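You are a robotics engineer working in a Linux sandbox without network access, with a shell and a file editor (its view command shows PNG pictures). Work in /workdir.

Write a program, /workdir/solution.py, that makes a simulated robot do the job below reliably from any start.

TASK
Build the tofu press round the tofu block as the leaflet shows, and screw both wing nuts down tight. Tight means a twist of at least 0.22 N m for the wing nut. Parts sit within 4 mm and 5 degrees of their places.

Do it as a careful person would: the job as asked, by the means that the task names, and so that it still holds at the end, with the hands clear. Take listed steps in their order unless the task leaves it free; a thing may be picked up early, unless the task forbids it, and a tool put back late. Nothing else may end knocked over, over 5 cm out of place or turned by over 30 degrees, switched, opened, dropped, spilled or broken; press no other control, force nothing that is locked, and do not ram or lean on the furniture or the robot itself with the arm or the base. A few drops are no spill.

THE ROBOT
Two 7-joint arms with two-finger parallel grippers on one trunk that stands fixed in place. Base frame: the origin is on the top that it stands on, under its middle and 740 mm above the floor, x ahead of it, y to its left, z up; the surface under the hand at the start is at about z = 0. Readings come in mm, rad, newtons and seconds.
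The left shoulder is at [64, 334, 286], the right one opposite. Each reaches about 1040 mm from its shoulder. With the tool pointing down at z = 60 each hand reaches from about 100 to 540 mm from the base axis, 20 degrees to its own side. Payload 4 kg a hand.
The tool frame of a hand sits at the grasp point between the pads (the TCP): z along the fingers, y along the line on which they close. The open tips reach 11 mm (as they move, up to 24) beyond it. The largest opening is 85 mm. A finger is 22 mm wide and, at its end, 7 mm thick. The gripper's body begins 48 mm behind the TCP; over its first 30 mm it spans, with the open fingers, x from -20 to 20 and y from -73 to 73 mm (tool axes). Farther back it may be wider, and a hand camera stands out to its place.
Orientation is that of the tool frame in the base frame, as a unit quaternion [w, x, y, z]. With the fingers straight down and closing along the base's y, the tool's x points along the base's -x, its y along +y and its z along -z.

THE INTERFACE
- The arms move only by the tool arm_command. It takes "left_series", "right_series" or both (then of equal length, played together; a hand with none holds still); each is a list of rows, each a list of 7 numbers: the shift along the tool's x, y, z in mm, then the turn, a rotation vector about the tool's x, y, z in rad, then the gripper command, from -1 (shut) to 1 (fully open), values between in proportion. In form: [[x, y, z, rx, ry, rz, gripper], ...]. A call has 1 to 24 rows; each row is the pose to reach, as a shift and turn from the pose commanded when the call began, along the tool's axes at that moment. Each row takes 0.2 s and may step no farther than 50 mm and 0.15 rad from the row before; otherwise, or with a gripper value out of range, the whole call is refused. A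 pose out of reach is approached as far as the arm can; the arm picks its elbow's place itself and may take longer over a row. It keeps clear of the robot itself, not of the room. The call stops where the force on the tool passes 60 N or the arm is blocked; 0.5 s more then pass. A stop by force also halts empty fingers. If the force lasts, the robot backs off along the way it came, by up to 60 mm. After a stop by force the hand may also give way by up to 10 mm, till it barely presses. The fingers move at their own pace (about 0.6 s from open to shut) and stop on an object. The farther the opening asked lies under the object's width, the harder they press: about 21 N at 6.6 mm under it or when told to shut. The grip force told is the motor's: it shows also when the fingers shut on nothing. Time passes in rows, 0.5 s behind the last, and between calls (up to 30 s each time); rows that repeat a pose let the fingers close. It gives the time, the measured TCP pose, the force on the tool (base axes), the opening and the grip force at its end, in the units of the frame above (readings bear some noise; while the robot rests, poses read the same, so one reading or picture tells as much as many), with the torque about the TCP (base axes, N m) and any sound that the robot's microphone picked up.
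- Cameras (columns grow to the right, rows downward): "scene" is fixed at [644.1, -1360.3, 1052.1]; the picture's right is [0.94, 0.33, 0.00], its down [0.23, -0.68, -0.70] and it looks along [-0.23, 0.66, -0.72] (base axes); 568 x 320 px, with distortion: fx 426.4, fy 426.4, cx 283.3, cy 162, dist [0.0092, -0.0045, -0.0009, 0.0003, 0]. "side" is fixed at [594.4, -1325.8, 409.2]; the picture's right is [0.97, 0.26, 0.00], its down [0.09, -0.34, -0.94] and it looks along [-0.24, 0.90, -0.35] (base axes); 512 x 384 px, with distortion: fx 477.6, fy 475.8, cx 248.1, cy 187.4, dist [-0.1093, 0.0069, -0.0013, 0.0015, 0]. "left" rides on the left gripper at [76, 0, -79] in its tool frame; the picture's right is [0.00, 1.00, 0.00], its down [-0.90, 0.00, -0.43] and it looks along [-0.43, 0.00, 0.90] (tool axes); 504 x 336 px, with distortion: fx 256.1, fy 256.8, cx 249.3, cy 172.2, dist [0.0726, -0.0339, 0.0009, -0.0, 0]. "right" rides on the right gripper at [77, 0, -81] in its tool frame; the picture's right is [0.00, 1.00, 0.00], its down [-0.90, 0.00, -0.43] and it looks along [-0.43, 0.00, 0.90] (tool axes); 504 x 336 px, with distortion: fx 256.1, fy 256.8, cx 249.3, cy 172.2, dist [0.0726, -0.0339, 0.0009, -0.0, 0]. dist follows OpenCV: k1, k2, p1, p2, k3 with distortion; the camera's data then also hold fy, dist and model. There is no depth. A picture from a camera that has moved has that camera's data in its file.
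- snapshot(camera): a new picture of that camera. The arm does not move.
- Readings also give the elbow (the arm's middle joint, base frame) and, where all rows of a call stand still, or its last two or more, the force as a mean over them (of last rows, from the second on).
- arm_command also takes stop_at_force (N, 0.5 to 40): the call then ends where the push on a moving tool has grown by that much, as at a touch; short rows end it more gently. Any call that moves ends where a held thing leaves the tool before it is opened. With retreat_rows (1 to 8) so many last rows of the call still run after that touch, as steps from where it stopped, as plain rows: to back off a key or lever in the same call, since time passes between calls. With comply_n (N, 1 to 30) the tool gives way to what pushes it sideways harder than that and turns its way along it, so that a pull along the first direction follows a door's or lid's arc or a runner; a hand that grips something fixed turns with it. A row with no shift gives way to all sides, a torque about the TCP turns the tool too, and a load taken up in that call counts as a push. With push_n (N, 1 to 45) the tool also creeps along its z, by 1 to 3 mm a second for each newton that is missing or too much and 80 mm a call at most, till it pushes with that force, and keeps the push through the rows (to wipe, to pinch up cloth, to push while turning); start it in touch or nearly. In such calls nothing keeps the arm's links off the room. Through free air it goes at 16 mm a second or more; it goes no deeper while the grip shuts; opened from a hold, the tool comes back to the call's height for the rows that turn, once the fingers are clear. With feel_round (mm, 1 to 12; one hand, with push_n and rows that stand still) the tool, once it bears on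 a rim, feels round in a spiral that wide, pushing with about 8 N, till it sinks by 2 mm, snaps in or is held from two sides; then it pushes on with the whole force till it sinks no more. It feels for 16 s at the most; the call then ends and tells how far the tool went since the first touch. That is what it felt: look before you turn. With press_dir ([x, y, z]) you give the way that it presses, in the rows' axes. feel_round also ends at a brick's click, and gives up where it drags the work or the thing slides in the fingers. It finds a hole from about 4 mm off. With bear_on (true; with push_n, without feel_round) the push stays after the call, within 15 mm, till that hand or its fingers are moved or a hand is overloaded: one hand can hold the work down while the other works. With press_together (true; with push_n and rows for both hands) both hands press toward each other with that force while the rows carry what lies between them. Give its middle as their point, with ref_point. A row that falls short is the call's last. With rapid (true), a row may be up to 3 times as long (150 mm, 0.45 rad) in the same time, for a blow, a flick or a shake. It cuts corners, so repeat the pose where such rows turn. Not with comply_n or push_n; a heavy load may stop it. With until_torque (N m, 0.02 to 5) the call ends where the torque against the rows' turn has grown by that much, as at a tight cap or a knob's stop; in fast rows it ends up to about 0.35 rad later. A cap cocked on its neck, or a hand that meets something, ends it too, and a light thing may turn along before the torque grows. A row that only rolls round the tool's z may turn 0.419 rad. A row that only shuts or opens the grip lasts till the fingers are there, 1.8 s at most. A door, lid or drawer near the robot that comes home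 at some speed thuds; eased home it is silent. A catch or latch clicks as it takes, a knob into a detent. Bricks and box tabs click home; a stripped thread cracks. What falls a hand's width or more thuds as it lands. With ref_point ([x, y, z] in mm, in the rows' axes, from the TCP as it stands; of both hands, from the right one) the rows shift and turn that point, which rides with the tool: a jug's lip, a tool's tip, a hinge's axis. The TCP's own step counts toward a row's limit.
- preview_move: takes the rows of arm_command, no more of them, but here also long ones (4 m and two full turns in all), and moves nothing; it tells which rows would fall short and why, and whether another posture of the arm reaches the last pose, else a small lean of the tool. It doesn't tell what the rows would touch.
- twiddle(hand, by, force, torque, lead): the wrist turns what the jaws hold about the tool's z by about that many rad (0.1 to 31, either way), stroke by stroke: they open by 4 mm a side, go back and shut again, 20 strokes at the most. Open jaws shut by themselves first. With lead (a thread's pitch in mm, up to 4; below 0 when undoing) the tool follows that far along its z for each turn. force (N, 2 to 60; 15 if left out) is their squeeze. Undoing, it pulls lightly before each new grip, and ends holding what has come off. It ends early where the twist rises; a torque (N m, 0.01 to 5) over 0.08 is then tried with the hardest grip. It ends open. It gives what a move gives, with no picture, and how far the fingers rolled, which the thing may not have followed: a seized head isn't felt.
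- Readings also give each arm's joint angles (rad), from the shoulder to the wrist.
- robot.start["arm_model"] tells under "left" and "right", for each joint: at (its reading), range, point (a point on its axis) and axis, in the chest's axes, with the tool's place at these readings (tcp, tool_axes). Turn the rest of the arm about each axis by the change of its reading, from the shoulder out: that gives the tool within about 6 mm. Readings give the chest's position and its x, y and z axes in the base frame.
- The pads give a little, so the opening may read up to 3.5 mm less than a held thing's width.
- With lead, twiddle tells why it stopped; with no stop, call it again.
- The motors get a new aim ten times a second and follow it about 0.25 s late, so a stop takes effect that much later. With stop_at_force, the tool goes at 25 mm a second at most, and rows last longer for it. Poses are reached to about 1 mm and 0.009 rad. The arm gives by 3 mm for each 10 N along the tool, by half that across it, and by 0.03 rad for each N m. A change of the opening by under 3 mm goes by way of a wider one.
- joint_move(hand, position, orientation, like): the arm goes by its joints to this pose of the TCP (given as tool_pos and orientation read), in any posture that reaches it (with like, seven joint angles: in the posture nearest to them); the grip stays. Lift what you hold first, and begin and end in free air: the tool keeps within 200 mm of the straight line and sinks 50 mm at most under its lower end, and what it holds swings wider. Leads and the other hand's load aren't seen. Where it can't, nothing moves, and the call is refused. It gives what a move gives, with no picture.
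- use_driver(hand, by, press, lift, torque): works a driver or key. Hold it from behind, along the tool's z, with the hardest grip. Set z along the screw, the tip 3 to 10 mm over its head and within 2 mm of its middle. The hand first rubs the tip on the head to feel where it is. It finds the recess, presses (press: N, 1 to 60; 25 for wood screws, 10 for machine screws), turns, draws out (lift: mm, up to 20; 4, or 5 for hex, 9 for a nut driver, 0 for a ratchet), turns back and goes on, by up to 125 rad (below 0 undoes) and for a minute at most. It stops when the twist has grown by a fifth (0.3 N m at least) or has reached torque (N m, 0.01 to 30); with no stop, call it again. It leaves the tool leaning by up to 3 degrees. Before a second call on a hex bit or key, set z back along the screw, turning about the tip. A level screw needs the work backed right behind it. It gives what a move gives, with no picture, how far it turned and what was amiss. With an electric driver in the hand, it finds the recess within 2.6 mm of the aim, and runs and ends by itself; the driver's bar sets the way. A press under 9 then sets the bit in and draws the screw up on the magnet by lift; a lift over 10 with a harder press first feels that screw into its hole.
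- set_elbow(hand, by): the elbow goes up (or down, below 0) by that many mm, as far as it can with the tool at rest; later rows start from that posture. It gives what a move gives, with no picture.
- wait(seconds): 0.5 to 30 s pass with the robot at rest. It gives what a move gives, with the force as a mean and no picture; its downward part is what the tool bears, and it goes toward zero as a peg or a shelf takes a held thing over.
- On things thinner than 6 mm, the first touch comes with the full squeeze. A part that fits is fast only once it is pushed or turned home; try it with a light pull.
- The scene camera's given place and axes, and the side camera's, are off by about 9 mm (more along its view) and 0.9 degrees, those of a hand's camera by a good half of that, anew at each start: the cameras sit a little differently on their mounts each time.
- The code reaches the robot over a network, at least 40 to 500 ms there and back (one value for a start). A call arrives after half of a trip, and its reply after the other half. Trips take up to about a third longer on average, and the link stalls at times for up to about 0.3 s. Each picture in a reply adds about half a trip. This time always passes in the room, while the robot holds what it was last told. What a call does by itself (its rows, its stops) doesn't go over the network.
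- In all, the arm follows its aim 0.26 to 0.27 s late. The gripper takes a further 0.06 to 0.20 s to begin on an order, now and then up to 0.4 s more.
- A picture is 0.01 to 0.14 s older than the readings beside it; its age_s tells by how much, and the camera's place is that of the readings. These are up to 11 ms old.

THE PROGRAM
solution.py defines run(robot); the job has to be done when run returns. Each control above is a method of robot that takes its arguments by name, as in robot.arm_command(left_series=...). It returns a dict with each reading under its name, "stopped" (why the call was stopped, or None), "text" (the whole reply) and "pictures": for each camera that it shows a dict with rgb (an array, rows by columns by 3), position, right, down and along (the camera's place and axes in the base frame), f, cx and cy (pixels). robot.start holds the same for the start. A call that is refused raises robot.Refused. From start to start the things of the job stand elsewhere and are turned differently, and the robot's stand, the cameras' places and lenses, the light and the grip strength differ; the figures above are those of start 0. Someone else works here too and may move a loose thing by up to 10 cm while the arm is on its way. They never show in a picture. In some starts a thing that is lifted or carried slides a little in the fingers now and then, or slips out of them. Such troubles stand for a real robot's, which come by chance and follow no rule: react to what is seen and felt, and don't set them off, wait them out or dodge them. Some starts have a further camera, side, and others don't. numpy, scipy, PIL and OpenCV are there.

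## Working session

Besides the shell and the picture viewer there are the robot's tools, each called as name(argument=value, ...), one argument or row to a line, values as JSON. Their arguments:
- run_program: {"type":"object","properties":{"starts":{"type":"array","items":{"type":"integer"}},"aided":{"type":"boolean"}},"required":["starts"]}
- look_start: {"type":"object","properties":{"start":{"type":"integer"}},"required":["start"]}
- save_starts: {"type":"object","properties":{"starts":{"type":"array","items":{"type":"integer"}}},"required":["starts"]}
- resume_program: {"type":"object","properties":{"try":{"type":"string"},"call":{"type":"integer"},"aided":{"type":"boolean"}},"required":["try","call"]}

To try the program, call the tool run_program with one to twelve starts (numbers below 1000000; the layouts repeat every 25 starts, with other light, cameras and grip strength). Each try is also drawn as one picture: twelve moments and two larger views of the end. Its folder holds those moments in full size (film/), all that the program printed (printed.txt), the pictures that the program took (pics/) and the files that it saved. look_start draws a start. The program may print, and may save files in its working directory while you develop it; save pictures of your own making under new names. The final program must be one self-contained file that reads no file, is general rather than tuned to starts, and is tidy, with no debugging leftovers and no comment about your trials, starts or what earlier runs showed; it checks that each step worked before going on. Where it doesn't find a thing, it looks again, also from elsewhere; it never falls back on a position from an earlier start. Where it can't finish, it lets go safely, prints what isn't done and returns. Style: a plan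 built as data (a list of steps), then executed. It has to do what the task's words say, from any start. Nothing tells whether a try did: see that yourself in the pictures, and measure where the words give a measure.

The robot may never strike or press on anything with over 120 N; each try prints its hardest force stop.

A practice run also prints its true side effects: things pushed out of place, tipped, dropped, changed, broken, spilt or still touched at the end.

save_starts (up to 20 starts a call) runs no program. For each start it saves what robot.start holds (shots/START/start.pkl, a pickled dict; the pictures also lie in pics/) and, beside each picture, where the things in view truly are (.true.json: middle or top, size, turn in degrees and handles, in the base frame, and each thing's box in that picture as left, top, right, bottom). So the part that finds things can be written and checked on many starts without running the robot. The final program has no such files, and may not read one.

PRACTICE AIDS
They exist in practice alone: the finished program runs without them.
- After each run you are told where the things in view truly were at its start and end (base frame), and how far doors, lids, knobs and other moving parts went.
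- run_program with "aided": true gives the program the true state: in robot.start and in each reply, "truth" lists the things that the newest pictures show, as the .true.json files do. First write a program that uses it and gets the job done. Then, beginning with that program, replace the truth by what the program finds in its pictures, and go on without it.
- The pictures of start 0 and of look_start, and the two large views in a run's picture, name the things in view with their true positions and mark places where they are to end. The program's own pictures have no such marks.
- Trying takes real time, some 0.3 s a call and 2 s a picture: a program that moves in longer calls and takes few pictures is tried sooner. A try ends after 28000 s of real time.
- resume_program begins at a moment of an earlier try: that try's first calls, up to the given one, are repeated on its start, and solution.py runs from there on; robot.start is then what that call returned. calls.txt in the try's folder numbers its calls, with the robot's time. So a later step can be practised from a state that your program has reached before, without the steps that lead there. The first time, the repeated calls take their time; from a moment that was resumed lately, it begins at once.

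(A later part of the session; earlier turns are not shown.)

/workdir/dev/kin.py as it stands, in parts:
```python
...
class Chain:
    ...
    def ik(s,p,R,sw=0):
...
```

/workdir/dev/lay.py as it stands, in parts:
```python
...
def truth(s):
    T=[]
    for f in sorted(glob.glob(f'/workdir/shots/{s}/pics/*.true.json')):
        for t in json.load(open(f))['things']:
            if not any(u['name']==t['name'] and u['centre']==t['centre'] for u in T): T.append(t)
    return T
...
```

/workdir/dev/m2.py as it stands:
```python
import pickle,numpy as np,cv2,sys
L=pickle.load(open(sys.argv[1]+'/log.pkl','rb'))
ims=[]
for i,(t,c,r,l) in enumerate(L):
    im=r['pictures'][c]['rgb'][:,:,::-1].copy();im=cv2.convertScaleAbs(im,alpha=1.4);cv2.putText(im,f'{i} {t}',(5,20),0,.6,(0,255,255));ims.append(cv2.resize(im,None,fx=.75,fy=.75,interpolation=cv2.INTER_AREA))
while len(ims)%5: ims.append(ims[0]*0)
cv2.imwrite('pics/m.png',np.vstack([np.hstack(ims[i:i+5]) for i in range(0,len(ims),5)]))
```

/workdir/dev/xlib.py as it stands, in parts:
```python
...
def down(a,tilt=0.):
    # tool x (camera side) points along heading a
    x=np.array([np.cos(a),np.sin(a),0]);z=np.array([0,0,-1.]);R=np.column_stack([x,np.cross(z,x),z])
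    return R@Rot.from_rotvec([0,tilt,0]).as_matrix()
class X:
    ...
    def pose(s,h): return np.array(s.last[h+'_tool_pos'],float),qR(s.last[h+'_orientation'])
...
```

run_program(
  starts=[0],
  aided=true,
)

```text
start 0: the program ran to its end; ended at 85 s after 74 calls; force stops 0; side effects: none; picture: runs/007_start0/film.png
truly, at the start (base frame, mm): drain board middle [204.0, -39.0, 8.0], turned 50.0 degrees; tofu block middle [688.0, -701.0, 18.0], turned -149.0 degrees; long side board middle [517.0, -470.0, 43.0], turned 34.0 degrees; long side board middle [557.0, -443.0, 43.0], turned 34.0 degrees; short end board middle [438.0, -524.0, 40.0], turned 34.0 degrees; short end board middle [478.0, -497.0, 40.0], turned 34.0 degrees; pressing lid middle [234.0, -399.0, 20.0], turned -134.0 degrees; cross bar middle [239.0, -148.0, 8.0], turned 49.0 degrees; wing nut middle [247.0, -495.0, 11.0], turned -133.0 degrees; wing nut middle [132.0, -150.0, 11.0], turned -13.0 degrees; tofu press leaflet middle [465.0, 0.0, 133.0], turned -45.0 degrees; board stand middle [498.0, -483.0, 8.0], turned -56.0 degrees; oblong saucer middle [619.0, -604.0, 5.0], turned 45.0 degrees; press base middle [368.0, -269.0, 71.0], turned -45.0 degrees
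truly, at the end (base frame, mm): drain board middle [204.0, -39.0, 8.0], turned 50.0 degrees; tofu block middle [688.0, -701.0, 18.0], turned -149.0 degrees; long side board middle [517.0, -470.0, 43.0], turned 34.0 degrees; long side board middle [557.0, -443.0, 43.0], turned 34.0 degrees; short end board middle [438.0, -524.0, 40.0], turned 34.0 degrees; short end board middle [478.0, -497.0, 40.0], turned 34.0 degrees; pressing lid middle [234.0, -399.0, 20.0], turned -134.0 degrees; cross bar middle [239.0, -148.0, 8.0], turned 49.0 degrees; wing nut middle [247.0, -495.0, 11.0], turned -133.0 degrees; wing nut middle [132.0, -150.0, 11.0], turned -13.0 degrees; tofu press leaflet middle [465.0, 0.0, 133.0], turned -45.0 degrees; press base middle [368.0, -269.0, 71.0], turned -45.0 degrees
0.3   1.9  -0.7   1.5  -0.5   1.8  -0.5   2.2  -0.3   2.3  -0.1   1.6 ]
 [ 4.24  4.24  4.24  2.83  4.24  2.83  4.24  2.83  4.24  2.83  4.24  2.83  4.24  2.83  4.24  2.83  4.24  2.83  4.24  2.83  4.24  2.83  4.24  2.83]
 [ 1.41  1.41  1.41  0.    1.41  0.    1.41  0.    1.41  0.    1.41  0.    1.41  0.    1.41  0.    1.41  0.    1.41  0.    1.41  0.    1.41  0.  ]
 [-2.83 -2.83 -2.83 -2.83 -2.83 -2.83 -2.83 -1.41 -1.41 -1.41 -1.41 -2.83 -2.83 -2.83 -2.83 -2.83 -2.83 -2.83 -2.83 -2.83 -2.83 -2.83 -2.83 -2.83]]
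push
[[ 0.    0.   -0.3   0.1   0.2   0.  ]
 [ 0.    0.1   0.    0.   -0.1   0.3 ]
 [ 0.   -1.2  -2.2  -3.4  -4.6  -5.9 ]
 [ 4.24  4.24  4.24  4.24  2.83  4.24]
 [ 1.41  1.41  1.41  1.41  0.    1.41]
 [-2.83 -2.83 -2.83 -2.83 -2.83 -2.83]]
 0.708, 0.002]
right_contact_force: [-0.2, -0.1, 0.8]
right_moment: [0.01, 0.0, 0.0]
right_opening: 85.0
right_grasp_force: 0.0
right_joint angles: [-0.305, 0.131, 0.049, 1.667, -0.009, 1.346, -1.216]
right_elbow: [110.7, -351.7, 702.3]
right joints allow a turn about the tool's z of: [1.92, -4.363]
chest position: [-0.0, -0.0, 285.8]
chest axes: [[1.0, 0.0, 0.0], [0.0, 1.0, 0.0], [0.0, 0.0, 1.0]]
stopf
[[ 0.    0.    0.3   0.7   0.6   0.5   0.7   0.5   0.1   0.4   0.2   0.5 ]
 [ 0.    0.   -1.1  -0.9  -0.9  -1.   -1.2  -0.9  -0.8  -1.1  -1.   -0.8 ]
 [ 0.   -2.2   0.   -2.   -0.2  -2.    0.   -1.8   0.3  -1.7   0.6  -2.  ]
 [ 4.24  4.24  4.24  2.83  2.83  2.83  4.24  4.24  4.24  4.24  2.83  4.24]
 [ 1.41  1.41  1.41  0.    0.    0.    1.41  1.41  1.41  1.41  0.    1.41]
 [-2.83 -2.83 -2.83 -2.83 -2.83 -2.83 -2.83 -2.83 -2.83 -2.83 -2.83 -2.83]]
jm right [ 400. -450.  330.] err [ 0.5 -0.1 -0.1] [ 0.  0. -0.] None [-0.302, 0.127, 0.049, 1.648, -0.009, 1.368, -1.22] 62.0
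jm right [250. -60. 230.] err [-0.3  0.1  0.1] [-0. -0.  0.] None [0.911, 0.147, -0.054, 1.967, 0.012, 1.026, -0.969] 66.2
jm right [ 170. -130.  300.] err [ 0.2 -0.3  0.2] [ 0. -0. -0.] None [1.0, -0.178, -0.049, 2.039, -0.009, 1.276, -1.747] 69.8
jm right [ 330. -230.  450.] err [-0.2  0.  -0.1] [ 0. -0.  0.] None [-0.234, 0.244, -0.176, 1.358, -0.463, 2.051, -0.841] 74.2
jm right [ 230. -130.  600.] err [ 0.3 -0.2 -0.1] [ 0. -0. -0.] None [-0.841, 0.33, -1.136, 1.443, -0.956, 2.053, -1.403] 77.9
jm right [ 350. -250.  650.] err [-0.1 -0.7 -0.3] [-0.01  0.    0.  ] None [-1.361, 0.208, -0.918, 1.333, -1.15, 2.056, -1.552] 80.5
jm right [ 480. -400.  650.] err [ 0.1 -0.7 -0.5] [0. 0. 0.] None [-0.972, 0.093, -0.042, 1.389, -1.304, 1.737, -1.621] 84.2
```

```bash
cd /workdir; head -19 runs/007_start0/printed.txt | cut -c1-160; python3 dev/m2.py runs/007_start0
```

```text
jm right [ 400. -450.  330.] err [ 0.4  0.9 -0.3] [ 0.  0. -0.] None [-0.305, 0.126, 0.042, 1.649, -0.009, 1.368, -1.222] 4.2
still
[[ 0.    0.    0.    0.    0.    0.  ]
 [ 0.    0.    0.    0.    0.    0.  ]
 [ 0.    0.1   0.1   0.1   0.1   0.1 ]
 [ 2.83  2.83  2.83  2.83  2.83  2.83]
 [ 2.83  2.83  2.83  2.83  2.83  2.83]
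 [-2.83 -2.83 -2.83 -2.83 -2.83 -2.83]]
tiny
[[ 0.    0.   -1.2  -0.9  -0.9  -0.9  -0.9  -0.9  -0.9  -0.9  -0.9  -0.9 ]
 [ 0.    0.   -0.6  -1.6  -1.5  -1.5  -1.5  -1.5  -1.5  -1.5  -1.5  -1.5 ]
 [ 0.    0.    0.2   0.2   0.2   0.2   0.2   0.2   0.2   0.2   0.2   0.2 ]
 [ 2.83  2.83  2.83  4.24  4.24  4.24  4.24  4.24  4.24  4.24  4.24  4.24]
 [ 2.83  2.83  2.83  1.41  1.41  1.41  1.41  1.41  1.41  1.41  1.41  1.41]
 [-2.83 -2.83 -2.83 -2.83 -2.83 -2.83 -2.83 -2.83 -2.83 -2.83 -2.83 -2.83]]
updown
[[ 0.    0.3   0.1   0.6   0.3   0.1   0.3   0.1   0.    0.2  -0.2   0.1  -0.2  -0.1  -0.1   1.3  -0.3   0.4   0.    0.3   0.3   0.5   0.2   0.2 ]
 [ 0.   -0.4  -0.2  -1.3  -1.   -0.1  -1.2   0.2   0.1  -0.8   0.2  -0.3   0.   -0.1  -0.1  -0.8  -0.2  -0.4  -0.2  -0.6  -0.5  -0.4  -0.3  -0.3 ]
 [ 0.    1.4   0.4   2.2  -0.1   1.9  -0.5   1.6  -0.7   1.1  -0.6   2.   -0.3   1.9  -0.7   1.5  -0.5   1.8  -0.5   2.2  -0.3   2.3  -0.1   1.6 ]
```

View /workdir/pics/m.png

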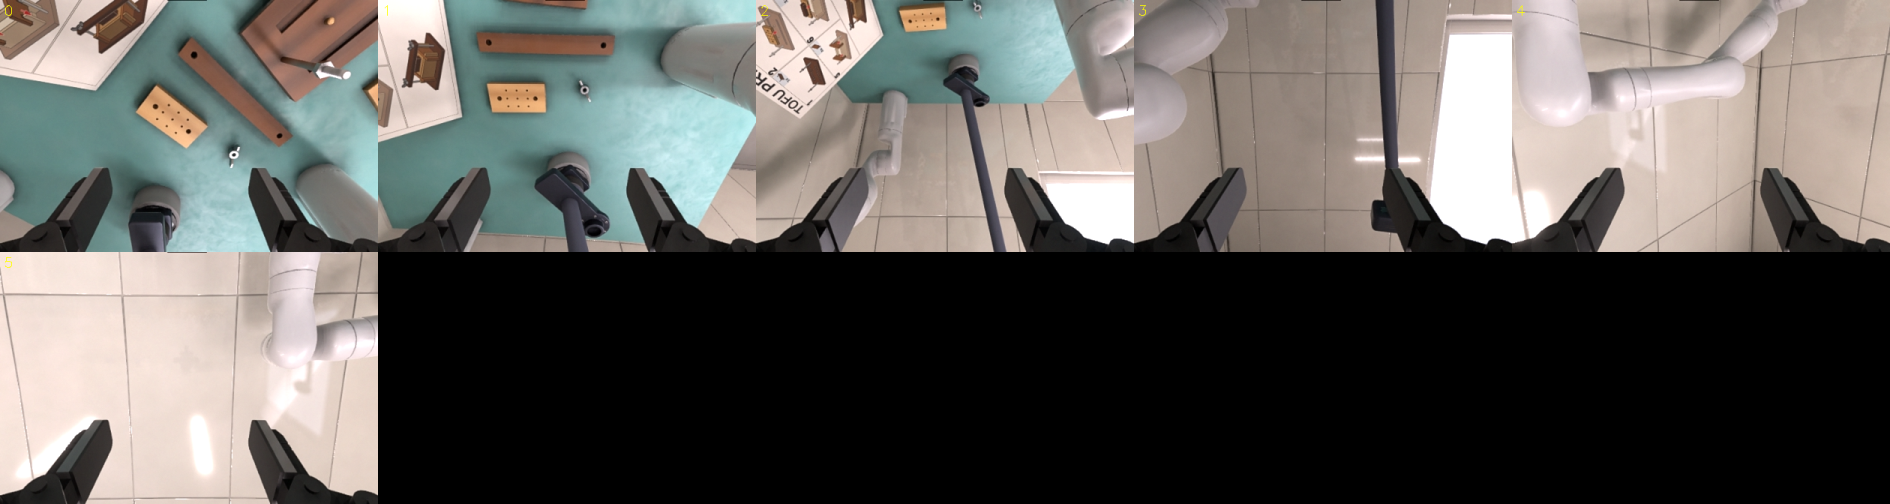

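```bash
cd /workdir
(echo "import cv2"; cat dev/xlib.py dev/kin.py) > solution.py; cat >> solution.py <<'E'
def run(robot):
    np.set_printoptions(precision=1,suppress=True,linewidth=170)
    x=X(robot);C={h:Chain(robot.start['arm_model'][h],np.array(robot.start['chest position'])) for h in('left','right')};D=np.radians
    def jm(h,p,R):
        p=np.array(p,float);q=C[h].ik(p,R);x.jm(h,p,R,like=[float(v) for v in q])
    jm('right',[400,-450,330],down(D(0)))
    R=down(D(0))
    def test(name,f,n=10,rot=False):
        out=[]
        for i in range(n+1):
            if i: x.last=f(i)
            p,r=x.pose('right');out.append(np.r_[p,Rot.from_matrix(r@R.T).as_rotvec()*1000])
        out=np.array(out);print(name);print((out-np.r_[out[0,:3],0,0,0]).T[[0,1,3,5] if rot else [0,1,2]])
    A=lambda *r,**k:robot.arm_command(right_series=[[*v,*[0]*(6-len(v)),1] for v in r],**k)
    test('.3',lambda i:A([.3]))
    test('.6',lambda i:A([.6]))
    test('.3 stop',lambda i:A([.3],stop_at_force=5))
    test('.3 comply',lambda i:A([.3],comply_n=20))
    test('.3 push',lambda i:A([.3],push_n=1))
    test('pressdir',lambda i:A([0],push_n=1,press_dir=[1,0,0]))
    test('z2 comply',lambda i:A([0,0,2],comply_n=20))
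    test('z slow',lambda i:A(*[[0,0,.25*k] for k in range(1,9)]))
    test('rot',lambda i:A([0,0,0,0,0,.002]),rot=True)
    test('rot push',lambda i:A([0,0,0,0,0,.002],push_n=1),rot=True)
E
```

```text
(no output)
```

run_program(
  starts=[0],
  aided=true,
)

```text
start 0: the program ran to its end; ended at 117 s after 101 calls; force stops 0; side effects: none; picture: runs/008_start0/film.png
truly, at the start (base frame, mm): drain board middle [204.0, -39.0, 8.0], turned 50.0 degrees; tofu block middle [688.0, -701.0, 18.0], turned -149.0 degrees; long side board middle [517.0, -470.0, 43.0], turned 34.0 degrees; long side board middle [557.0, -443.0, 43.0], turned 34.0 degrees; short end board middle [438.0, -524.0, 40.0], turned 34.0 degrees; short end board middle [478.0, -497.0, 40.0], turned 34.0 degrees; pressing lid middle [234.0, -399.0, 20.0], turned -134.0 degrees; cross bar middle [239.0, -148.0, 8.0], turned 49.0 degrees; wing nut middle [247.0, -495.0, 11.0], turned -133.0 degrees; wing nut middle [132.0, -150.0, 11.0], turned -13.0 degrees; tofu press leaflet middle [465.0, 0.0, 133.0], turned -45.0 degrees; board stand middle [498.0, -483.0, 8.0], turned -56.0 degrees; oblong saucer middle [619.0, -604.0, 5.0], turned 45.0 degrees; press base middle [368.0, -269.0, 71.0], turned -45.0 degrees
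truly, at the end (base frame, mm): drain board middle [204.0, -39.0, 8.0], turned 50.0 degrees; tofu block middle [688.0, -701.0, 18.0], turned -149.0 degrees; long side board middle [517.0, -470.0, 43.0], turned 34.0 degrees; long side board middle [557.0, -443.0, 43.0], turned 34.0 degrees; short end board middle [438.0, -524.0, 40.0], turned 34.0 degrees; short end board middle [478.0, -497.0, 40.0], turned 34.0 degrees; pressing lid middle [234.0, -399.0, 20.0], turned -134.0 degrees; cross bar middle [239.0, -148.0, 8.0], turned 49.0 degrees; wing nut middle [247.0, -495.0, 11.0], turned -133.0 degrees; wing nut middle [132.0, -150.0, 11.0], turned -13.0 degrees; tofu press leaflet middle [465.0, 0.0, 133.0], turned -45.0 degrees; board stand middle [498.0, -483.0, 8.0], turned -56.0 degrees; press base middle [368.0, -269.0, 71.0], turned -45.0 degrees; oblong saucer middle [619.0, -604.0, 5.0], turned 45.0 degrees
jm right [ 400. -450.  330.] err [ 0.3  0.2 -0.5] [ 0.  0. -0.] None [-0.37, 0.127, -0.031, 1.648, 0.003, 1.367, 0.333] 8.7
.3
[[ 0.   0.1  0.1  1.   0.9  0.9  0.9  1.5  1.4  2.6  2.6]
 [ 0.  -0.1 -0.1  0.1  0.   0.   0.1 -0.3 -0.2  0.1  0.1]
 [ 0.   0.   0.   0.3  0.2  0.3  0.3  0.2  0.4  0.4  0.3]]
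.6
[[ 0.   0.   1.3  2.1  2.1  3.2  3.1  4.4  4.4  5.2  6.3]
 [ 0.   0.  -0.7 -0.1 -0.2  0.3  0.2 -0.5 -0.5 -0.2 -0.7]
 [ 0.   0.   0.1  0.  -0.1  0.   0.  -0.3 -0.2 -0.2 -0.4]]
.3 stop
[[ 0.   0.3  0.3  1.   1.   1.   1.9  1.8  1.8  2.9  2.8]
 [ 0.   0.7  0.7 -0.5 -0.4 -0.4  0.2  0.1  0.1  0.3  0.3]
 [ 0.   0.2  0.2  0.3  0.3  0.3  0.2  0.2  0.2  0.3  0.3]]
.3 comply
[[ 0.   0.   0.   1.1  0.9  1.   1.   2.3  2.2  2.2  3.3]
 [ 0.   0.   0.   0.4  0.4  0.4  0.4 -0.2 -0.2 -0.2  0.2]
 [ 0.   0.   0.  -0.1 -0.1 -0.1 -0.1 -0.1 -0.1 -0.1 -0.2]]
.3 push
[[ 0.  -0.1 -0.1  0.9  0.8  0.8  0.8  2.1  2.   2.   2. ]
 [ 0.  -0.1 -0.1  0.3  0.3  0.3  0.1 -0.5 -0.4 -0.4 -0.4]
 [ 0.   0.   0.  -1.1 -1.  -1.  -2.1 -2.1 -3.  -3.  -3. ]]
pressdir
[[ 0.   1.2  1.2  1.2  2.2  2.1  2.9  2.7  3.7  3.6  3.6]
 [ 0.   0.1  0.1  0.   0.6  0.6  0.1  0.3  0.7  0.6  0.6]
 [ 0.  -1.2 -1.1 -1.1 -1.2 -1.2 -1.3 -1.  -0.9 -0.8 -0.8]]
z2 comply
[[  0.    0.6   0.8   0.8   0.9   0.9   0.8   0.9   1.    0.6   0.7]
 [  0.   -0.2  -0.3  -0.4  -0.3  -0.4  -0.5  -0.4  -0.4  -0.2  -0.3]
 [  0.   -1.6  -3.8  -6.3  -7.5 -10.  -11.9 -14.1 -16.2 -18.2 -20.4]]
z slow
[[  0.    0.1   0.1   0.   -0.2  -0.1  -0.3  -0.2   0.4   0.3   0.2]
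 [  0.   -0.1  -0.2  -0.1   1.   -0.1   0.1  -0.1   0.    0.   -0.2]
 [  0.   -1.9  -3.9  -6.1  -7.2  -9.2 -11.7 -13.8 -16.  -17.1 -19.3]]
rot
[[  0.    0.    0.    0.   -0.1  -0.1   0.1   0.    0.    0.    0. ]
 [  0.    0.    0.    0.    0.    0.    0.   -0.1  -0.1   0.    0. ]
 [  2.    2.    2.    2.    2.    2.    2.    2.    2.    2.    2. ]
 [ -6.   -6.   -6.   -6.   -6.   -6.  -14.  -14.  -14.  -14.  -14. ]]
rot push
[[  0.    0.    0.    0.    0.    0.    0.    0.1   0.1   0.    0. ]
 [  0.    0.   -0.1  -0.1  -0.1   0.    0.    0.2   0.2   0.1   0.1]
 [  2.    2.    2.    2.    2.    2.    2.    2.    2.    2.    2. ]
 [-14.  -24.  -24.  -24.  -24.  -32.  -32.  -32.  -32.  -32.  -40. ]]
```

```bash
cd /workdir
mkdir -p src; cat > src/a_geometry.py <<'E'
"""Build the tofu press round the tofu block and screw its wing nuts down.

Lengths are in mm and angles in rad; poses are 4 x 4 matrices in the robot's
base frame. A part's own frame sits in the middle of its underside, z up, with
y across the faces that the fingers hold.
"""
from collections import namedtuple
from functools import lru_cache
from itertools import product

import cv2
import numpy as np
from scipy.spatial.distance import cdist
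from scipy.spatial.transform import Rotation


class Trouble(Exception):
    """Something did not go as planned."""


# ---------------------------------------------------------------- geometry

def turn(vector):
    return cv2.Rodrigues(np.asarray(vector, float))[0]


def turn_of(matrix):
    return Rotation.from_matrix(matrix[:3, :3]).as_rotvec()


def motion(shift=(0, 0, 0), rotation=(0, 0, 0)):
    pose = np.eye(4)
    pose[:3, :3], pose[:3, 3] = turn(rotation), shift
    return pose


def frame(x=0.0, y=0.0, z=0.0, yaw=0.0):
    return motion((x, y, z), (0, 0, yaw))


def inverse(pose):
    return np.linalg.inv(pose)


def apply(pose, points):
    return np.asarray(points, float) @ pose[:3, :3].T + pose[:3, 3]


def raised(pose, height):
    return frame(z=height) @ pose


def yaw_of(pose):
    return np.arctan2(pose[1, 0], pose[0, 0])


def wrap(angle, period=2 * np.pi):
    return (angle + period / 2) % period - period / 2


def norm(vectors):
    return np.linalg.norm(vectors, axis=-1)


def apart(pose, other):
    return norm(pose[:2, 3] - other[:2, 3])


def block(length, width, bottom, top, x=0.0, y=0.0):
    return (x - length / 2, y - width / 2, bottom, x + length / 2, y + width / 2, top)


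def skin(boxes, spacing):
    """Points on the faces of boxes, as spheres (x, y, z, radius) without size."""
    points = []
    for box in boxes:
        axes = [np.linspace(a, b, int(np.ceil((b - a) / spacing)) + 1) for a, b in zip(box[:3], box[3:])]
        grid = np.stack(np.meshgrid(*axes), -1).reshape(-1, 3)
        points.append(grid[(np.isclose(grid, box[:3]) | np.isclose(grid, box[3:])).any(1)])
    return np.pad(np.vstack(points), ((0, 0), (0, 1)))


def placed(pose, spheres):
    return np.column_stack([apply(pose, spheres[:, :3]), spheres[:, 3]])


def clearance(spheres, bodies, enough=60.0):
    """The smallest gap between spheres and bodies, counted up to `enough`."""
    gap = enough
    for body in bodies:
        local = (spheres[:, :3] - body.pose[:3, 3]) @ body.pose[:3, :3]
        boxes = body.model.boxes
        outside = np.maximum(boxes[:, :3].min(0) - local, local - boxes[:, 3:].max(0))
        near = outside.max(1) - spheres[:, 3] < gap
        if near.any():
            outside = np.maximum(boxes[:, :3] - local[near, None], local[near, None] - boxes[:, 3:])
            distance = norm(np.maximum(outside, 0)) + np.minimum(outside.max(2), 0)
            gap = min(gap, (distance.min(1) - spheres[near, 3]).min())
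    return gap


def hidden(points, eye, pose, boxes, grow=0.0):
    """Which of the points the boxes hide from the eye."""
    start = (points - pose[:3, 3]) @ pose[:3, :3]
    ray = (eye - pose[:3, 3]) @ pose[:3, :3] - start + 1e-9
    near = (boxes[:, :3] - grow - start[:, None]) / ray[:, None]
    far = (boxes[:, 3:] + grow - start[:, None]) / ray[:, None]
    enter, leave = np.minimum(near, far).max(2), np.maximum(near, far).min(2)
    return (np.maximum(enter, 0) < np.minimum(leave, 1)).any(1)


# ------------------------------------------------------------------- parts

BEVEL = 0.25            # rounded edges show this far inside a part's size
EDGE_SPACING = 3.0
ROD_X, ROD_TOP, BAR_TOP = 99.0, 142.0, 130.0
RING_Z, WING_TOP = 12.2, 21.0


def line(a, b, spacing=EDGE_SPACING):
    """Samples (point, direction) along an edge."""
    a, b = np.array(a, float), np.array(b, float)
    count = max(1, int(norm(b - a) / spacing) - 1)
    steps = np.arange(1, count + 1)[:, None] / (count + 1)
    return np.hstack([a + steps * (b - a), np.tile((b - a) / norm(b - a), (count, 1))])


def outline(corners, spacing=EDGE_SPACING):
    return [line(a, b, spacing) for a, b in zip(corners, np.roll(corners, -1, 0))]


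def rectangle(length, width, z, x=0.0, y=0.0, spacing=EDGE_SPACING):
    signs = ((-1, -1), (1, -1), (1, 1), (-1, 1))
    return outline([(x + i * length / 2, y + j * width / 2, z) for i, j in signs], spacing)


def circle(radius, z, x=0.0, y=0.0, count=14):
    angle = np.arange(count) * 2 * np.pi / count
    cos, sin, zero = np.cos(angle), np.sin(angle), np.zeros(count)
    return [np.column_stack([x + radius * cos, y + radius * sin, z + zero, -sin, cos, zero])]


def prism(half_profile, width, bevel=BEVEL):
    """Edges of a square-cornered plate; its (x, z) profile is mirrored about x = 0."""
    profile = np.array(half_profile + [(-x, z) for x, z in half_profile[::-1]], float)
    heading = np.sign(np.roll(profile, -1, 0) - np.roll(profile, 1, 0))
    profile += bevel * heading[:, ::-1] * (-1, 1)
    front, back = ([(x, side * (width / 2 - bevel), z) for x, z in profile] for side in (-1, 1))
    return outline(front) + outline(back) + [line(a, b) for a, b in zip(front, back)]


def slab(length, width, bottom, top, bevel=BEVEL):
    return prism([(length / 2, bottom), (length / 2, top)], width, bevel)


class Model:
    """The shape of a thing: boxes that fill it and the edges that a camera sees."""

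    def __init__(self, name, boxes, edges=()):
        self.name = name
        self.boxes = np.array(boxes, float)
        self.edges = np.vstack([np.zeros((0, 6)), *edges])
        self.height = self.boxes[:, 5].max()

    @lru_cache(None)
    def spheres(self, spacing):
        return skin(self.boxes, spacing)


class Body:
    """A thing and where it is."""

    def __init__(self, model, pose):
        self.model, self.pose = model, pose

    def middle(self):
        return apply(self.pose, (0, 0, min(self.model.height / 2, 40)))


BASE = Model(
    "press base",
    [block(240, 136, 0, 22)]
    + [box for x in (-ROD_X, ROD_X) for box in (block(8, 8, 0, ROD_TOP, x), block(17, 17, 104, 114, x))],
    slab(240, 136, 0, 22) + rectangle(165.8, 13.6, 21.85, y=36) + rectangle(165.8, 13.6, 21.85, y=-36))
DRAIN = Model(
    "drain board", [block(108, 57, 0, 16)],
    slab(108, 57, 0, 16, 0.1) + circle(4.5, 16, 35) + circle(4.5, 16, -35)
    + [circle(2, 16, x, y, 6)[0] for x, y in product((-20, 0, 20), (-16, 0, 16))])
TOFU = Model("tofu block", [block(102, 52, 0, 36)], slab(102, 52, 0, 36))
LONG = Model(
    "long side board",
    [block(164, 12, 0, 40), block(108.8, 12, 0, 74), block(14.4, 12, 0, 74, 74.8), block(14.4, 12, 0, 74, -74.8)],
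    prism([(82, 0), (82, 74), (67.6, 74), (67.6, 40), (54.4, 40), (54.4, 74)], 12))
SHORT = Model(
    "short end board",
    [block(116, 12, 34, 68), block(58.8, 12, 0, 68), block(15.4, 12, 0, 68, 50.3), block(15.4, 12, 0, 68, -50.3)],
    prism([(29.4, 0), (29.4, 34), (42.6, 34), (42.6, 0), (58, 0), (58, 68)], 12))
LID = Model(
    "pressing lid", [block(108, 58, 0, 12), block(72, 22, 0, 40)],
    slab(108, 58, 0, 12, 0.4) + slab(72, 22, 11.6, 40, 0.4))
BAR = Model(
    "cross bar", [block(234, 30, 0, 16)],
    slab(234, 30, 0, 16, 0.15) + circle(4.75, 16, ROD_X) + circle(4.75, 16, -ROD_X))
NUT = Model(
    "wing nut", [block(17, 17, 0, 12), block(3.2, 8, 0, WING_TOP, y=19), block(3.2, 8, 0, WING_TOP, y=-19)],
    circle(7.8, RING_Z, count=26) + circle(4.3, RING_Z, count=18)
    + rectangle(3.2, 7, WING_TOP, y=19, spacing=1.0) + rectangle(3.2, 7, WING_TOP, y=-19, spacing=1.0))
STAND = Model("board stand", [block(184, 184, 0, 16)], slab(184, 184, 0, 16))
STAND_SLOTS = ((SHORT, frame(y=-72, z=6)), (SHORT, frame(y=-24, z=6)),
               (LONG, frame(y=24, z=6)), (LONG, frame(y=72, z=6)))
LEAFLET_SHEET = np.array([(-210, -96.5, 0), (210, -96.5, 0), (210, 38, 265), (-210, 38, 265)], float)
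LEAFLET = Model(
    "leaflet", [(-210, -96.5 + 134.5 * i / 18, 0, 210, 96.5, 265 * (i + 1) / 18) for i in range(18)],
    outline(LEAFLET_SHEET, 8.0))
WALL = Model("wall", [(-3000, 0, -100, 3000, 500, 3000)])
TABLE = Model("table", [block(6000, 6000, -100, 0)])
TRUNK = Model("trunk", [block(96, 96, 0, 110), (-110, -40, 60, 60, 40, 125), block(50, 50, 0, 1400)])
PEDESTAL = Model("arm's foot", [block(96, 60, 0, 290), block(60, 96, 0, 290), block(80, 80, 0, 290)])


# -------------------------------------------------------------------- hand

FULL_OPENING = 85.0
FINGERS_DOWN = motion(rotation=(np.pi, 0, 0))
HAND_BODY = [block(76, 56, -150, -100), block(56, 84, -150, -100), (-60, -20, -132, -30, 20, -86),
             (35, -12, -135, 70, 12, -100), (64, -24, -125, 104, 24, -78), (35, -48, -200, 88, 48, -140)]


def tip_reach(opening):
    """How far the finger tips stand beyond the TCP."""
    return np.sqrt(57.5 ** 2 - (opening / 2 - 5.7) ** 2) - 33.2


@lru_cache(None)
def finger_boxes(opening):
    pad, tip = opening / 2, tip_reach(opening)
    crank = 0.8 * (1 - opening / FULL_OPENING) - 0.12
    knuckle = np.array([pad + 25.5, tip - 51])
    elbow = np.array([30.6 + 31.7 * np.cos(crank), 31.7 * np.sin(crank) - 83.5])
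    finger = [(-11, pad, tip - 38, 11, pad + 7.5, tip), (-10, pad, tip - 42, 10, pad + 13.5, tip - 6),
              (-19.5, pad + 1, tip - 58, 19.5, pad + 14, tip - 38), (-14, pad + 1, tip - 58, 14, pad + 32, tip - 44)]
    for share in (0.25, 0.5, 0.75, 1.0):
        y, z = knuckle + share * (elbow - knuckle)
        finger.append(block(29, 17, z - 8, z + 8, y=y))
        y, z = (1 - share) * np.array([pad + 7.5, tip - 44.5]) + share * np.array([13.2, -77.5])
        finger.append(block(39, 14, z - 8, z + 8, y=y))
    mirrored = [(x0, -y1, z0, x1, -y0, z1) for x0, y0, z0, x1, y1, z1 in finger]
    return np.array(finger + mirrored + [block(40, 84, -100, -62), block(32, 50, -100, -48)])


@lru_cache(None)
def hand_spheres(opening, spacing):
    return np.vstack([skin(finger_boxes(opening), spacing), skin(HAND_BODY, spacing + 2)])


E
cat > src/b_vision.py <<'E'
# ---------------------------------------------------------------- pictures

ON_TABLE = (30, 30, 1e-3, 1e-6, 1e-6, 0.5)      # how freely a fit may shift and turn a body
MOUNT_PLAY = (8, 8, 8, 0.012, 0.012, 0.012)


class Mount:
    """The correction from a camera's given place to its true one."""

    def __init__(self):
        self.correction, self.known = np.eye(4), False


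class Picture:
    """A camera's picture with its lens and place; for a hand camera also the tool's state."""

    def __init__(self, data, mount, tool=None, opening=None):
        self.data, self.mount, self.tool, self.opening = data, mount, tool, opening
        self.rgb = np.asarray(data["rgb"], np.float32)
        self.size = np.array(self.rgb.shape[1::-1])
        self.focal = np.array([data["f"], data.get("fy", data["f"])])
        self.given = camera_pose(data)

    @property
    def pose(self):
        return self.given @ self.mount.correction

    def project(self, points):
        """The pixels of points; those out of the lens's range come out far off the picture."""
        local = apply(inverse(self.pose), points)
        depth = np.maximum(local[..., 2], 1e-3)
        x, y = np.clip(local[..., 0] / depth, -1.3, 1.3), np.clip(local[..., 1] / depth, -1.0, 1.0)
        k1, k2, p1, p2, k3 = self.data.get("dist", np.zeros(5))
        r = x * x + y * y
        gain = 1 + r * (k1 + r * (k2 + r * k3))
        bent = np.stack([x * gain + 2 * p1 * x * y + p2 * (r + 2 * x * x),
                         y * gain + 2 * p2 * x * y + p1 * (r + 2 * y * y)], -1)
        return bent * self.focal + (self.data["cx"], self.data["cy"])

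    def unblocked(self):
        """A mask of the pixels that the hand's own fingers leave free."""
        mask = np.zeros(self.rgb.shape[:2], np.uint8)
        mask[4:-4, 4:-4] = 1
        if self.tool is not None:
            grow = 1.0 if self.mount.known else 9.0
            for box in finger_boxes(round(self.opening)):
                if box[5] > -55:
                    corners = list(product(*zip(box[:3] - grow, box[3:] + grow)))
                    pixels = self.project(apply(self.tool, corners)).astype(np.int32)
                    cv2.fillConvexPoly(mask, cv2.convexHull(pixels), 0)
        return mask

    def edges_of(self, body, others):
        """The body's edge samples that show clear of each other, with their pixels and normals."""
        edges, eye = body.model.edges, self.pose[:3, 3]
        points = apply(body.pose, edges[:, :3])
        pixels = self.project(points)
        along = self.project(apply(body.pose, edges[:, :3] + edges[:, 3:])) - pixels
        scale = norm(along) + 1e-9
        keep = (sample(self.unblocked(), pixels, cv2.INTER_NEAREST) > 0) & (scale * norm(points - eye) > 60)
        for other in {body, *others}:
            if other.model is not LEAFLET or other is not body:
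                keep[keep] = ~hidden(points[keep], eye, other.pose, other.model.boxes, -0.45 if other is body else -0.1)
        edges, pixels, scale, along = edges[keep], pixels[keep], scale[keep], (along / scale[:, None])[keep]
        normals = along[:, ::-1] * (1, -1)
        across = np.abs(normals @ pixels.T - (normals * pixels).sum(1)[:, None])
        beside = np.abs(along @ pixels.T - (along * pixels).sum(1)[:, None])
        offset = edges[:, None, :3] - edges[None, :, :3]
        distinct = norm(np.cross(offset, edges[:, None, 3:])) > 2.5
        twins = (across < 2.2) & (beside < 1 + 0.6 * EDGE_SPACING * scale[:, None]) & (np.abs(along @ along.T) > 0.97)
        return edges[:, :3], pixels, normals, ~(twins & distinct).any(1)

    def contrast(self, pixels, normals, offsets):
        """How sharply the colour changes at offsets along the normals."""
        centres = pixels[:, None] + normals[:, None] * offsets[:, None]
        step, side = 0.75 * normals[:, None], normals[:, None, ::-1] * (1, -1)
        ahead, behind = (sum(sample(self.rgb, centres + way * step + k * side, cv2.INTER_CUBIC) for k in (-1, 0, 1)) / 3
                         for way in (1, -1))
        return norm(ahead - behind) / np.sqrt(np.maximum((ahead + behind).mean(2), 40) / 200)

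    def slopes(self, pose, points, normals):
        """How far edge pixels move along their normals as the body, and as the camera, moves."""
        relative = inverse(self.pose) @ pose
        local = apply(relative, points)
        pull = normals * self.focal / local[:, 2:]
        pull = np.column_stack([pull, -(pull * local[:, :2]).sum(1) / local[:, 2]])
        own = pull @ relative[:3, :3]
        return np.hstack([own, np.cross(points, own)]), -np.hstack([pull, np.cross(local, pull)])

    def nearest_edges(self, pixels, normals, reach):
        """For each pixel the offset of the likeliest edge within reach, and whether there is one."""
        offsets = np.arange(-reach - 0.25, reach + 0.3, 0.25)
        strength = self.contrast(pixels, normals, offsets)
        before, middle, after = strength[:, :-2], strength[:, 1:-1], strength[:, 2:]
        merit = middle * ((middle > before) & (middle >= after)) * np.exp(-(offsets[1:-1] / reach) ** 2)
        best = np.arange(len(pixels)), merit.argmax(1)
        fine = 0.125 * (before - after)[best] / np.minimum((before - 2 * middle + after)[best], -1e-6)
        return offsets[1:-1][best[1]] + np.clip(fine, -0.25, 0.25), merit[best] > 7


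def camera_pose(data):
    axes = np.column_stack([data["right"], data["down"], data["along"]])
    return motion(data["position"], turn_of(axes))


def sample(image, pixels, method=cv2.INTER_LINEAR):
    shape = pixels.shape[:-1] + image.shape[2:]
    if pixels.size == 0:
        return np.zeros(shape, image.dtype)
    grid = pixels.reshape(len(pixels), -1, 2).astype(np.float32)
    return cv2.remap(image, grid, None, method).reshape(shape)


def snap(pictures, bodies, others, reach, swing):
    """Shift and turn bodies together on the table to where their edges show best."""
    origin = frame(*bodies[0].pose[:3, 3], yaw_of(bodies[0].pose))
    shifts = np.linspace(-reach, reach, 21)
    moves = np.array(list(product(shifts, shifts, np.linspace(-swing, swing, 13))))
    offsets = np.arange(-30, 30.1, 0.5)
    merit = np.zeros(len(moves))
    for picture, body in product(pictures, bodies):
        points, pixels, normals, _ = picture.edges_of(body, [*bodies, *others])
        if len(points):
            strength = np.minimum(picture.contrast(pixels, normals, offsets), 45)
            slopes = picture.slopes(origin, apply(inverse(origin) @ body.pose, points), normals)[0][:, (0, 1, 5)]
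            spread = max(1.0, 0.1 * reach * np.median(norm(slopes[:, :2])))
            strength = cv2.GaussianBlur(strength, (15, 1), spread)
            index = np.clip(np.rint(2 * slopes @ moves.T + 60), 0, 120).astype(int)
            merit += np.take_along_axis(strength, index, 1).sum(0)
    if merit.any():
        x, y, yaw = moves[merit.argmax()]
        for body in bodies:
            body.pose = origin @ frame(x, y, 0, yaw) @ inverse(origin) @ body.pose


def fit(pictures, bodies, others, play=ON_TABLE, pivot=np.eye(4), mount=None, reaches=(3, 2, 1.5)):
    """Refine the poses of bodies, and a camera's mount if given, from the edges in pictures.

    `play` is how far each body may be off in the six ways to move about `pivot`, its own frame.
    """
    stiffness = 1 / np.array(list(play) * len(bodies) + list(MOUNT_PLAY)) ** 2
    moved = np.zeros(len(stiffness))
    for reach in reaches:
        rows, misses = [np.zeros((0, len(moved)))], [np.zeros(0)]
        for picture, (index, body) in product(pictures, enumerate(bodies)):
            points, pixels, normals, clear = picture.edges_of(body, [*bodies, *others])
            offsets, found = picture.nearest_edges(pixels, normals, reach)
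            of_body, of_camera = picture.slopes(body.pose @ pivot, apply(inverse(pivot), points), normals)
            row = np.zeros((len(points), len(moved)))
            row[:, 6 * index:6 * index + 6] = of_body
            row[:, -6:] = of_camera * (picture.mount is mount)
            rows.append(row[found & clear])
            misses.append(offsets[found & clear])
        rows, misses, step = np.vstack(rows), np.concatenate(misses), np.zeros(len(moved))
        for scale in np.geomspace(reach, max(0.3, reach / 6), 8):
            weighted = rows.T / (1 + ((misses - rows @ step) / scale) ** 2)
            step = np.linalg.solve(weighted @ rows + np.diag(stiffness), weighted @ misses - stiffness * moved)
        moved += step
        for body, move in zip(bodies, step.reshape(-1, 6)):
            body.pose = body.pose @ pivot @ motion(move[:3], move[3:]) @ inverse(pivot)
        if mount is not None:
            mount.correction = mount.correction @ motion(step[-6:-3], step[-3:])


def support(pictures, body, others):
    """The share of a body's visible edges that the pictures show where they should be."""
    hits = total = 0
    for picture in pictures:
        points, pixels, normals, clear = picture.edges_of(body, others)
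        offsets, found = picture.nearest_edges(pixels, normals, 3.0)
        slack = 0.6 + 0.3 * picture.focal[0] / norm(apply(body.pose, points) - picture.pose[:3, 3])
        hits += np.sum(found & (np.abs(offsets) < slack + ~clear))
        total += len(points)
    return hits / max(total, 15)


E
cat > src/d_arm.py <<'E'
# -------------------------------------------------------------------- arms

LINK_RADIUS = 52.0


class Chain:
    """The kinematics of one arm."""

    def __init__(self, model, chest):
        self.range = np.array(model["range"], float)
        self.points = apply(chest, model["point"])
        self.axes = np.array(model["axis"]) @ chest[:3, :3].T
        self.axes /= norm(self.axes)[:, None]
        self.tool = chest @ motion(model["tcp"], turn_of(np.array(model["tool_axes"]).T))
        self.points, self.axes, self.tool = self.forward(-np.array(model["at"]))
        self.shoulder = np.append(self.points[0, :2], self.points[1, 2])
        self.upper, self.lower, self.hand = np.diff([*self.points[(1, 3, 5), 2], self.tool[2, 3]])
        self.senses = np.where(np.arange(7) % 2, 1, np.sign(self.axes[:, 2]))

    def forward(self, angles):
        """A point on each joint, each joint's axis and the tool's pose."""
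        rotation, shift, points, axes = np.eye(3), np.zeros(3), [], []
        for point, axis, angle in zip(self.points, self.axes, angles):
            points.append(rotation @ point + shift)
            axes.append(rotation @ axis)
            rotation = rotation @ turn(axis * angle)
            shift = points[-1] - rotation @ point
        pose = np.eye(4)
        pose[:3, :3], pose[:3, 3] = rotation, shift
        return np.array(points), np.array(axes), pose @ self.tool

    def solve(self, pose, margin=0.05):
        """The joint angles that reach a pose with the elbow up, or None."""
        wrist = pose[:3, 3] - self.hand * pose[:3, 2] - self.shoulder
        span = norm(wrist)
        cosine = (span ** 2 - self.upper ** 2 - self.lower ** 2) / (2 * self.upper * self.lower)
        if not -0.9 < cosine < 0.965 or norm(wrist[:2]) < 120:
            return None
        heading, bend = np.arctan2(wrist[1], wrist[0]), np.arccos(cosine)
        lean = np.arccos(wrist[2] / span) - np.arctan2(self.lower * np.sin(bend), self.upper + self.lower * cosine)
        hand = (turn((0, 0, heading)) @ turn((0, lean + bend, 0))).T @ pose[:3, :3] @ self.tool[:3, :3].T
        angles = self.senses * (heading, lean, 0, bend, np.arctan2(hand[1, 2], hand[0, 2]),
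                                np.arccos(np.clip(hand[2, 2], -1, 1)), np.arctan2(hand[2, 1], -hand[2, 0]))
        if angles[5] < 0.25 or abs(angles[4]) > 1.9:
            return None
        free = [0, 1, 3, 4, 5, 6]
        for _ in range(2):
            points, axes, tool = self.forward(angles)
            slopes = np.hstack([np.cross(axes, tool[:3, 3] - points), axes]).T
            miss = np.append(pose[:3, 3] - tool[:3, 3], cv2.Rodrigues(pose[:3, :3] @ tool[:3, :3].T)[0])
            angles[free] += np.linalg.solve(slopes[:, free], miss)
        angles = wrap(angles)
        inside = (angles > self.range[:, 0] + margin) & (angles < self.range[:, 1] - margin)
        return angles if inside.all() else None


class Arm:
    """One arm: its readings, its plain moves, its fingers and its camera."""

    def __init__(self, robot, side):
        self.robot, self.side = robot, side
        chest = motion(robot.start["chest position"], turn_of(np.array(robot.start["chest axes"]).T))
        self.chain = Chain(robot.start["arm_model"][side], chest)
        self.mount = Mount()
        self.held = self.grip = None        # the body in the fingers, and its pose in the tool frame
        self.read(robot.start)
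        self.aim, self.width = self.pose, FULL_OPENING
        self.camera = inverse(self.pose) @ camera_pose(robot.start["pictures"][side])

    def read(self, reply):
        def reading(name):
            return np.array(reply[f"{self.side}_{name}"], float)

        self.pose = motion(reading("tool_pos"), Rotation.from_quat(np.roll(reading("orientation"), -1)).as_rotvec())
        self.angles, self.opening = reading("joint angles"), float(reading("opening"))
        self.force, self.moment = reading("contact_force"), reading("moment")
        self.stopped, self.text = reply["stopped"], reply["text"]

    def picture(self):
        data = self.robot.snapshot(camera=self.side)["pictures"][self.side]
        return Picture(data, self.mount, self.pose, self.opening)

    def spheres(self, angles, spacing=16.0):
        """Spheres that stand for the links, the hand and what it holds."""
        points, _, tool = self.chain.forward(angles)
        joints = [*points[1:6], apply(tool, (0, 0, -175))]
        links = np.vstack([np.linspace(a, b, 5) for a, b in zip(joints, joints[1:])])
        parts = [np.column_stack([links, np.full(len(links), LINK_RADIUS)]),
                 placed(tool, hand_spheres(round(self.opening), spacing))]
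        if self.held:
            parts.append(placed(tool @ self.grip, self.held.model.spheres(spacing)))
        return np.vstack(parts)

    def play(self, poses, **options):
        """Run one call through tool poses. Tells whether it ran to its end."""
        steps = [inverse(self.aim) @ pose for pose in poses]
        grip = float(np.clip(2 * self.width / FULL_OPENING - 1, -1, 1))
        rows = [[*step[:3, 3].tolist(), *turn_of(step).tolist(), grip] for step in steps]
        self.read(self.robot.arm_command(**{f"{self.side}_series": rows}, **options))
        miss = inverse(poses[-1]) @ self.pose
        arrived = not self.stopped and norm(miss[:3, 3]) < 4 and norm(turn_of(miss)) < 0.03
        self.aim = poses[-1] if arrived and "push_n" not in options else self.pose
        return not self.stopped

    def line(self, goal, stride=20.0, **options):
        """Move straight to a pose, by at most `stride` a row."""
        start = self.aim
        step = inverse(start) @ goal
        shift, rotation = step[:3, 3], turn_of(step)
        count = int(max(norm(shift) / stride, norm(rotation) / 0.1)) + 1
        poses = [start @ motion(shift * k / count, rotation * k / count) for k in range(1, count + 1)]
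        return all(self.play(poses[k:k + 24], **options) for k in range(0, count, 24))

    def settle(self, goal, within=0.6, tries=4):
        """Correct the aim by what the readings tell, till the tool is at the goal."""
        for _ in range(tries):
            miss = inverse(self.pose) @ goal
            if norm(miss[:3, 3]) < within and np.abs(turn_of(miss)).max() < 0.006:
                break
            self.aim = self.pose
            self.line(goal)
        self.aim = goal

    def fingers(self, width):
        self.width = width
        self.play([self.aim] * 2)

    def swing(self, angles):
        """Go by the joints to a posture."""
        goal = self.chain.forward(angles)[2]
        orientation = np.roll(Rotation.from_matrix(goal[:3, :3]).as_quat(), 1)
        try:
            self.read(self.robot.joint_move(hand=self.side, position=goal[:3, 3].tolist(),
                                            orientation=orientation.tolist(), like=angles.tolist()))
        except self.robot.Refused as refusal:
            raise Trouble(f"the {self.side} arm refused a move: {refusal}") from refusal
        self.aim = self.pose if self.stopped else goal
        if self.stopped:
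            raise Trouble(f"the {self.side} arm was stopped: {self.stopped}")


E
cat > dev/rel.py <<'E'
import sys;sys.path.insert(0,'dev')
from lay import *
R={}
for s in range(25):
    T=truth(s);b=[t for t in T if t['name']=='press base'][0];a=np.radians(b['yaw']);M=np.array([[np.cos(a),np.sin(a)],[-np.sin(a),np.cos(a)]])
    for t in T:
        p=np.array(t['centre'][:2]);R.setdefault(t['name'],[]).append([*(M@(p-b['centre'][:2])),*p,np.hypot(*(p-[60,-330])),np.hypot(*(p-[60,330]))])
for k,v in R.items(): v=np.array(v);print(k,len(v),v.min(0).round(),v.max(0).round())
E
python3 dev/rel.py
```

```text
drain board 25 [-359. -180.   96.  -94.  241.  154.] [-45. 110. 695. 323. 802. 657.]
tofu block 25 [ 156. -288.  204. -750.  246.  289.] [ 545.  174.  791.   79.  759. 1217.]
long side board 50 [ 229.  -68.  302. -470.  254.  506.] [257. 134. 662. -38. 603. 921.]
short end board 50 [ 230. -164.  206. -524.  165.  433.] [259.  37. 593.  57. 534. 934.]
pressing lid 25 [-144. -303.  109. -572.  126.  291.] [ 237. -117.  534.  216.  723.  958.]
cross bar 25 [-244. -252.   31. -184.  154.  204.] [-85.  46. 838. 244. 851. 839.]
wing nut 50 [-297. -292.   74. -516.   96.  161.] [193. 140. 841. 280. 938. 892.]
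tofu press leaflet 25 [-122.  210.  465. -254.  520.  507.] [134. 292. 682.  92. 687. 853.]
board stand 24 [ 231.  -92.  278. -483.  231.  487.] [257.  62. 610. -14. 550. 923.]
oblong saucer 23 [ 401. -224.  204. -675.  246.  289.] [ 464.   57.  734.   79.  712. 1121.]
press base 25 [   0.    0.  332. -304.  273.  453.] [  0.   0. 650.   0. 666. 690.]
```

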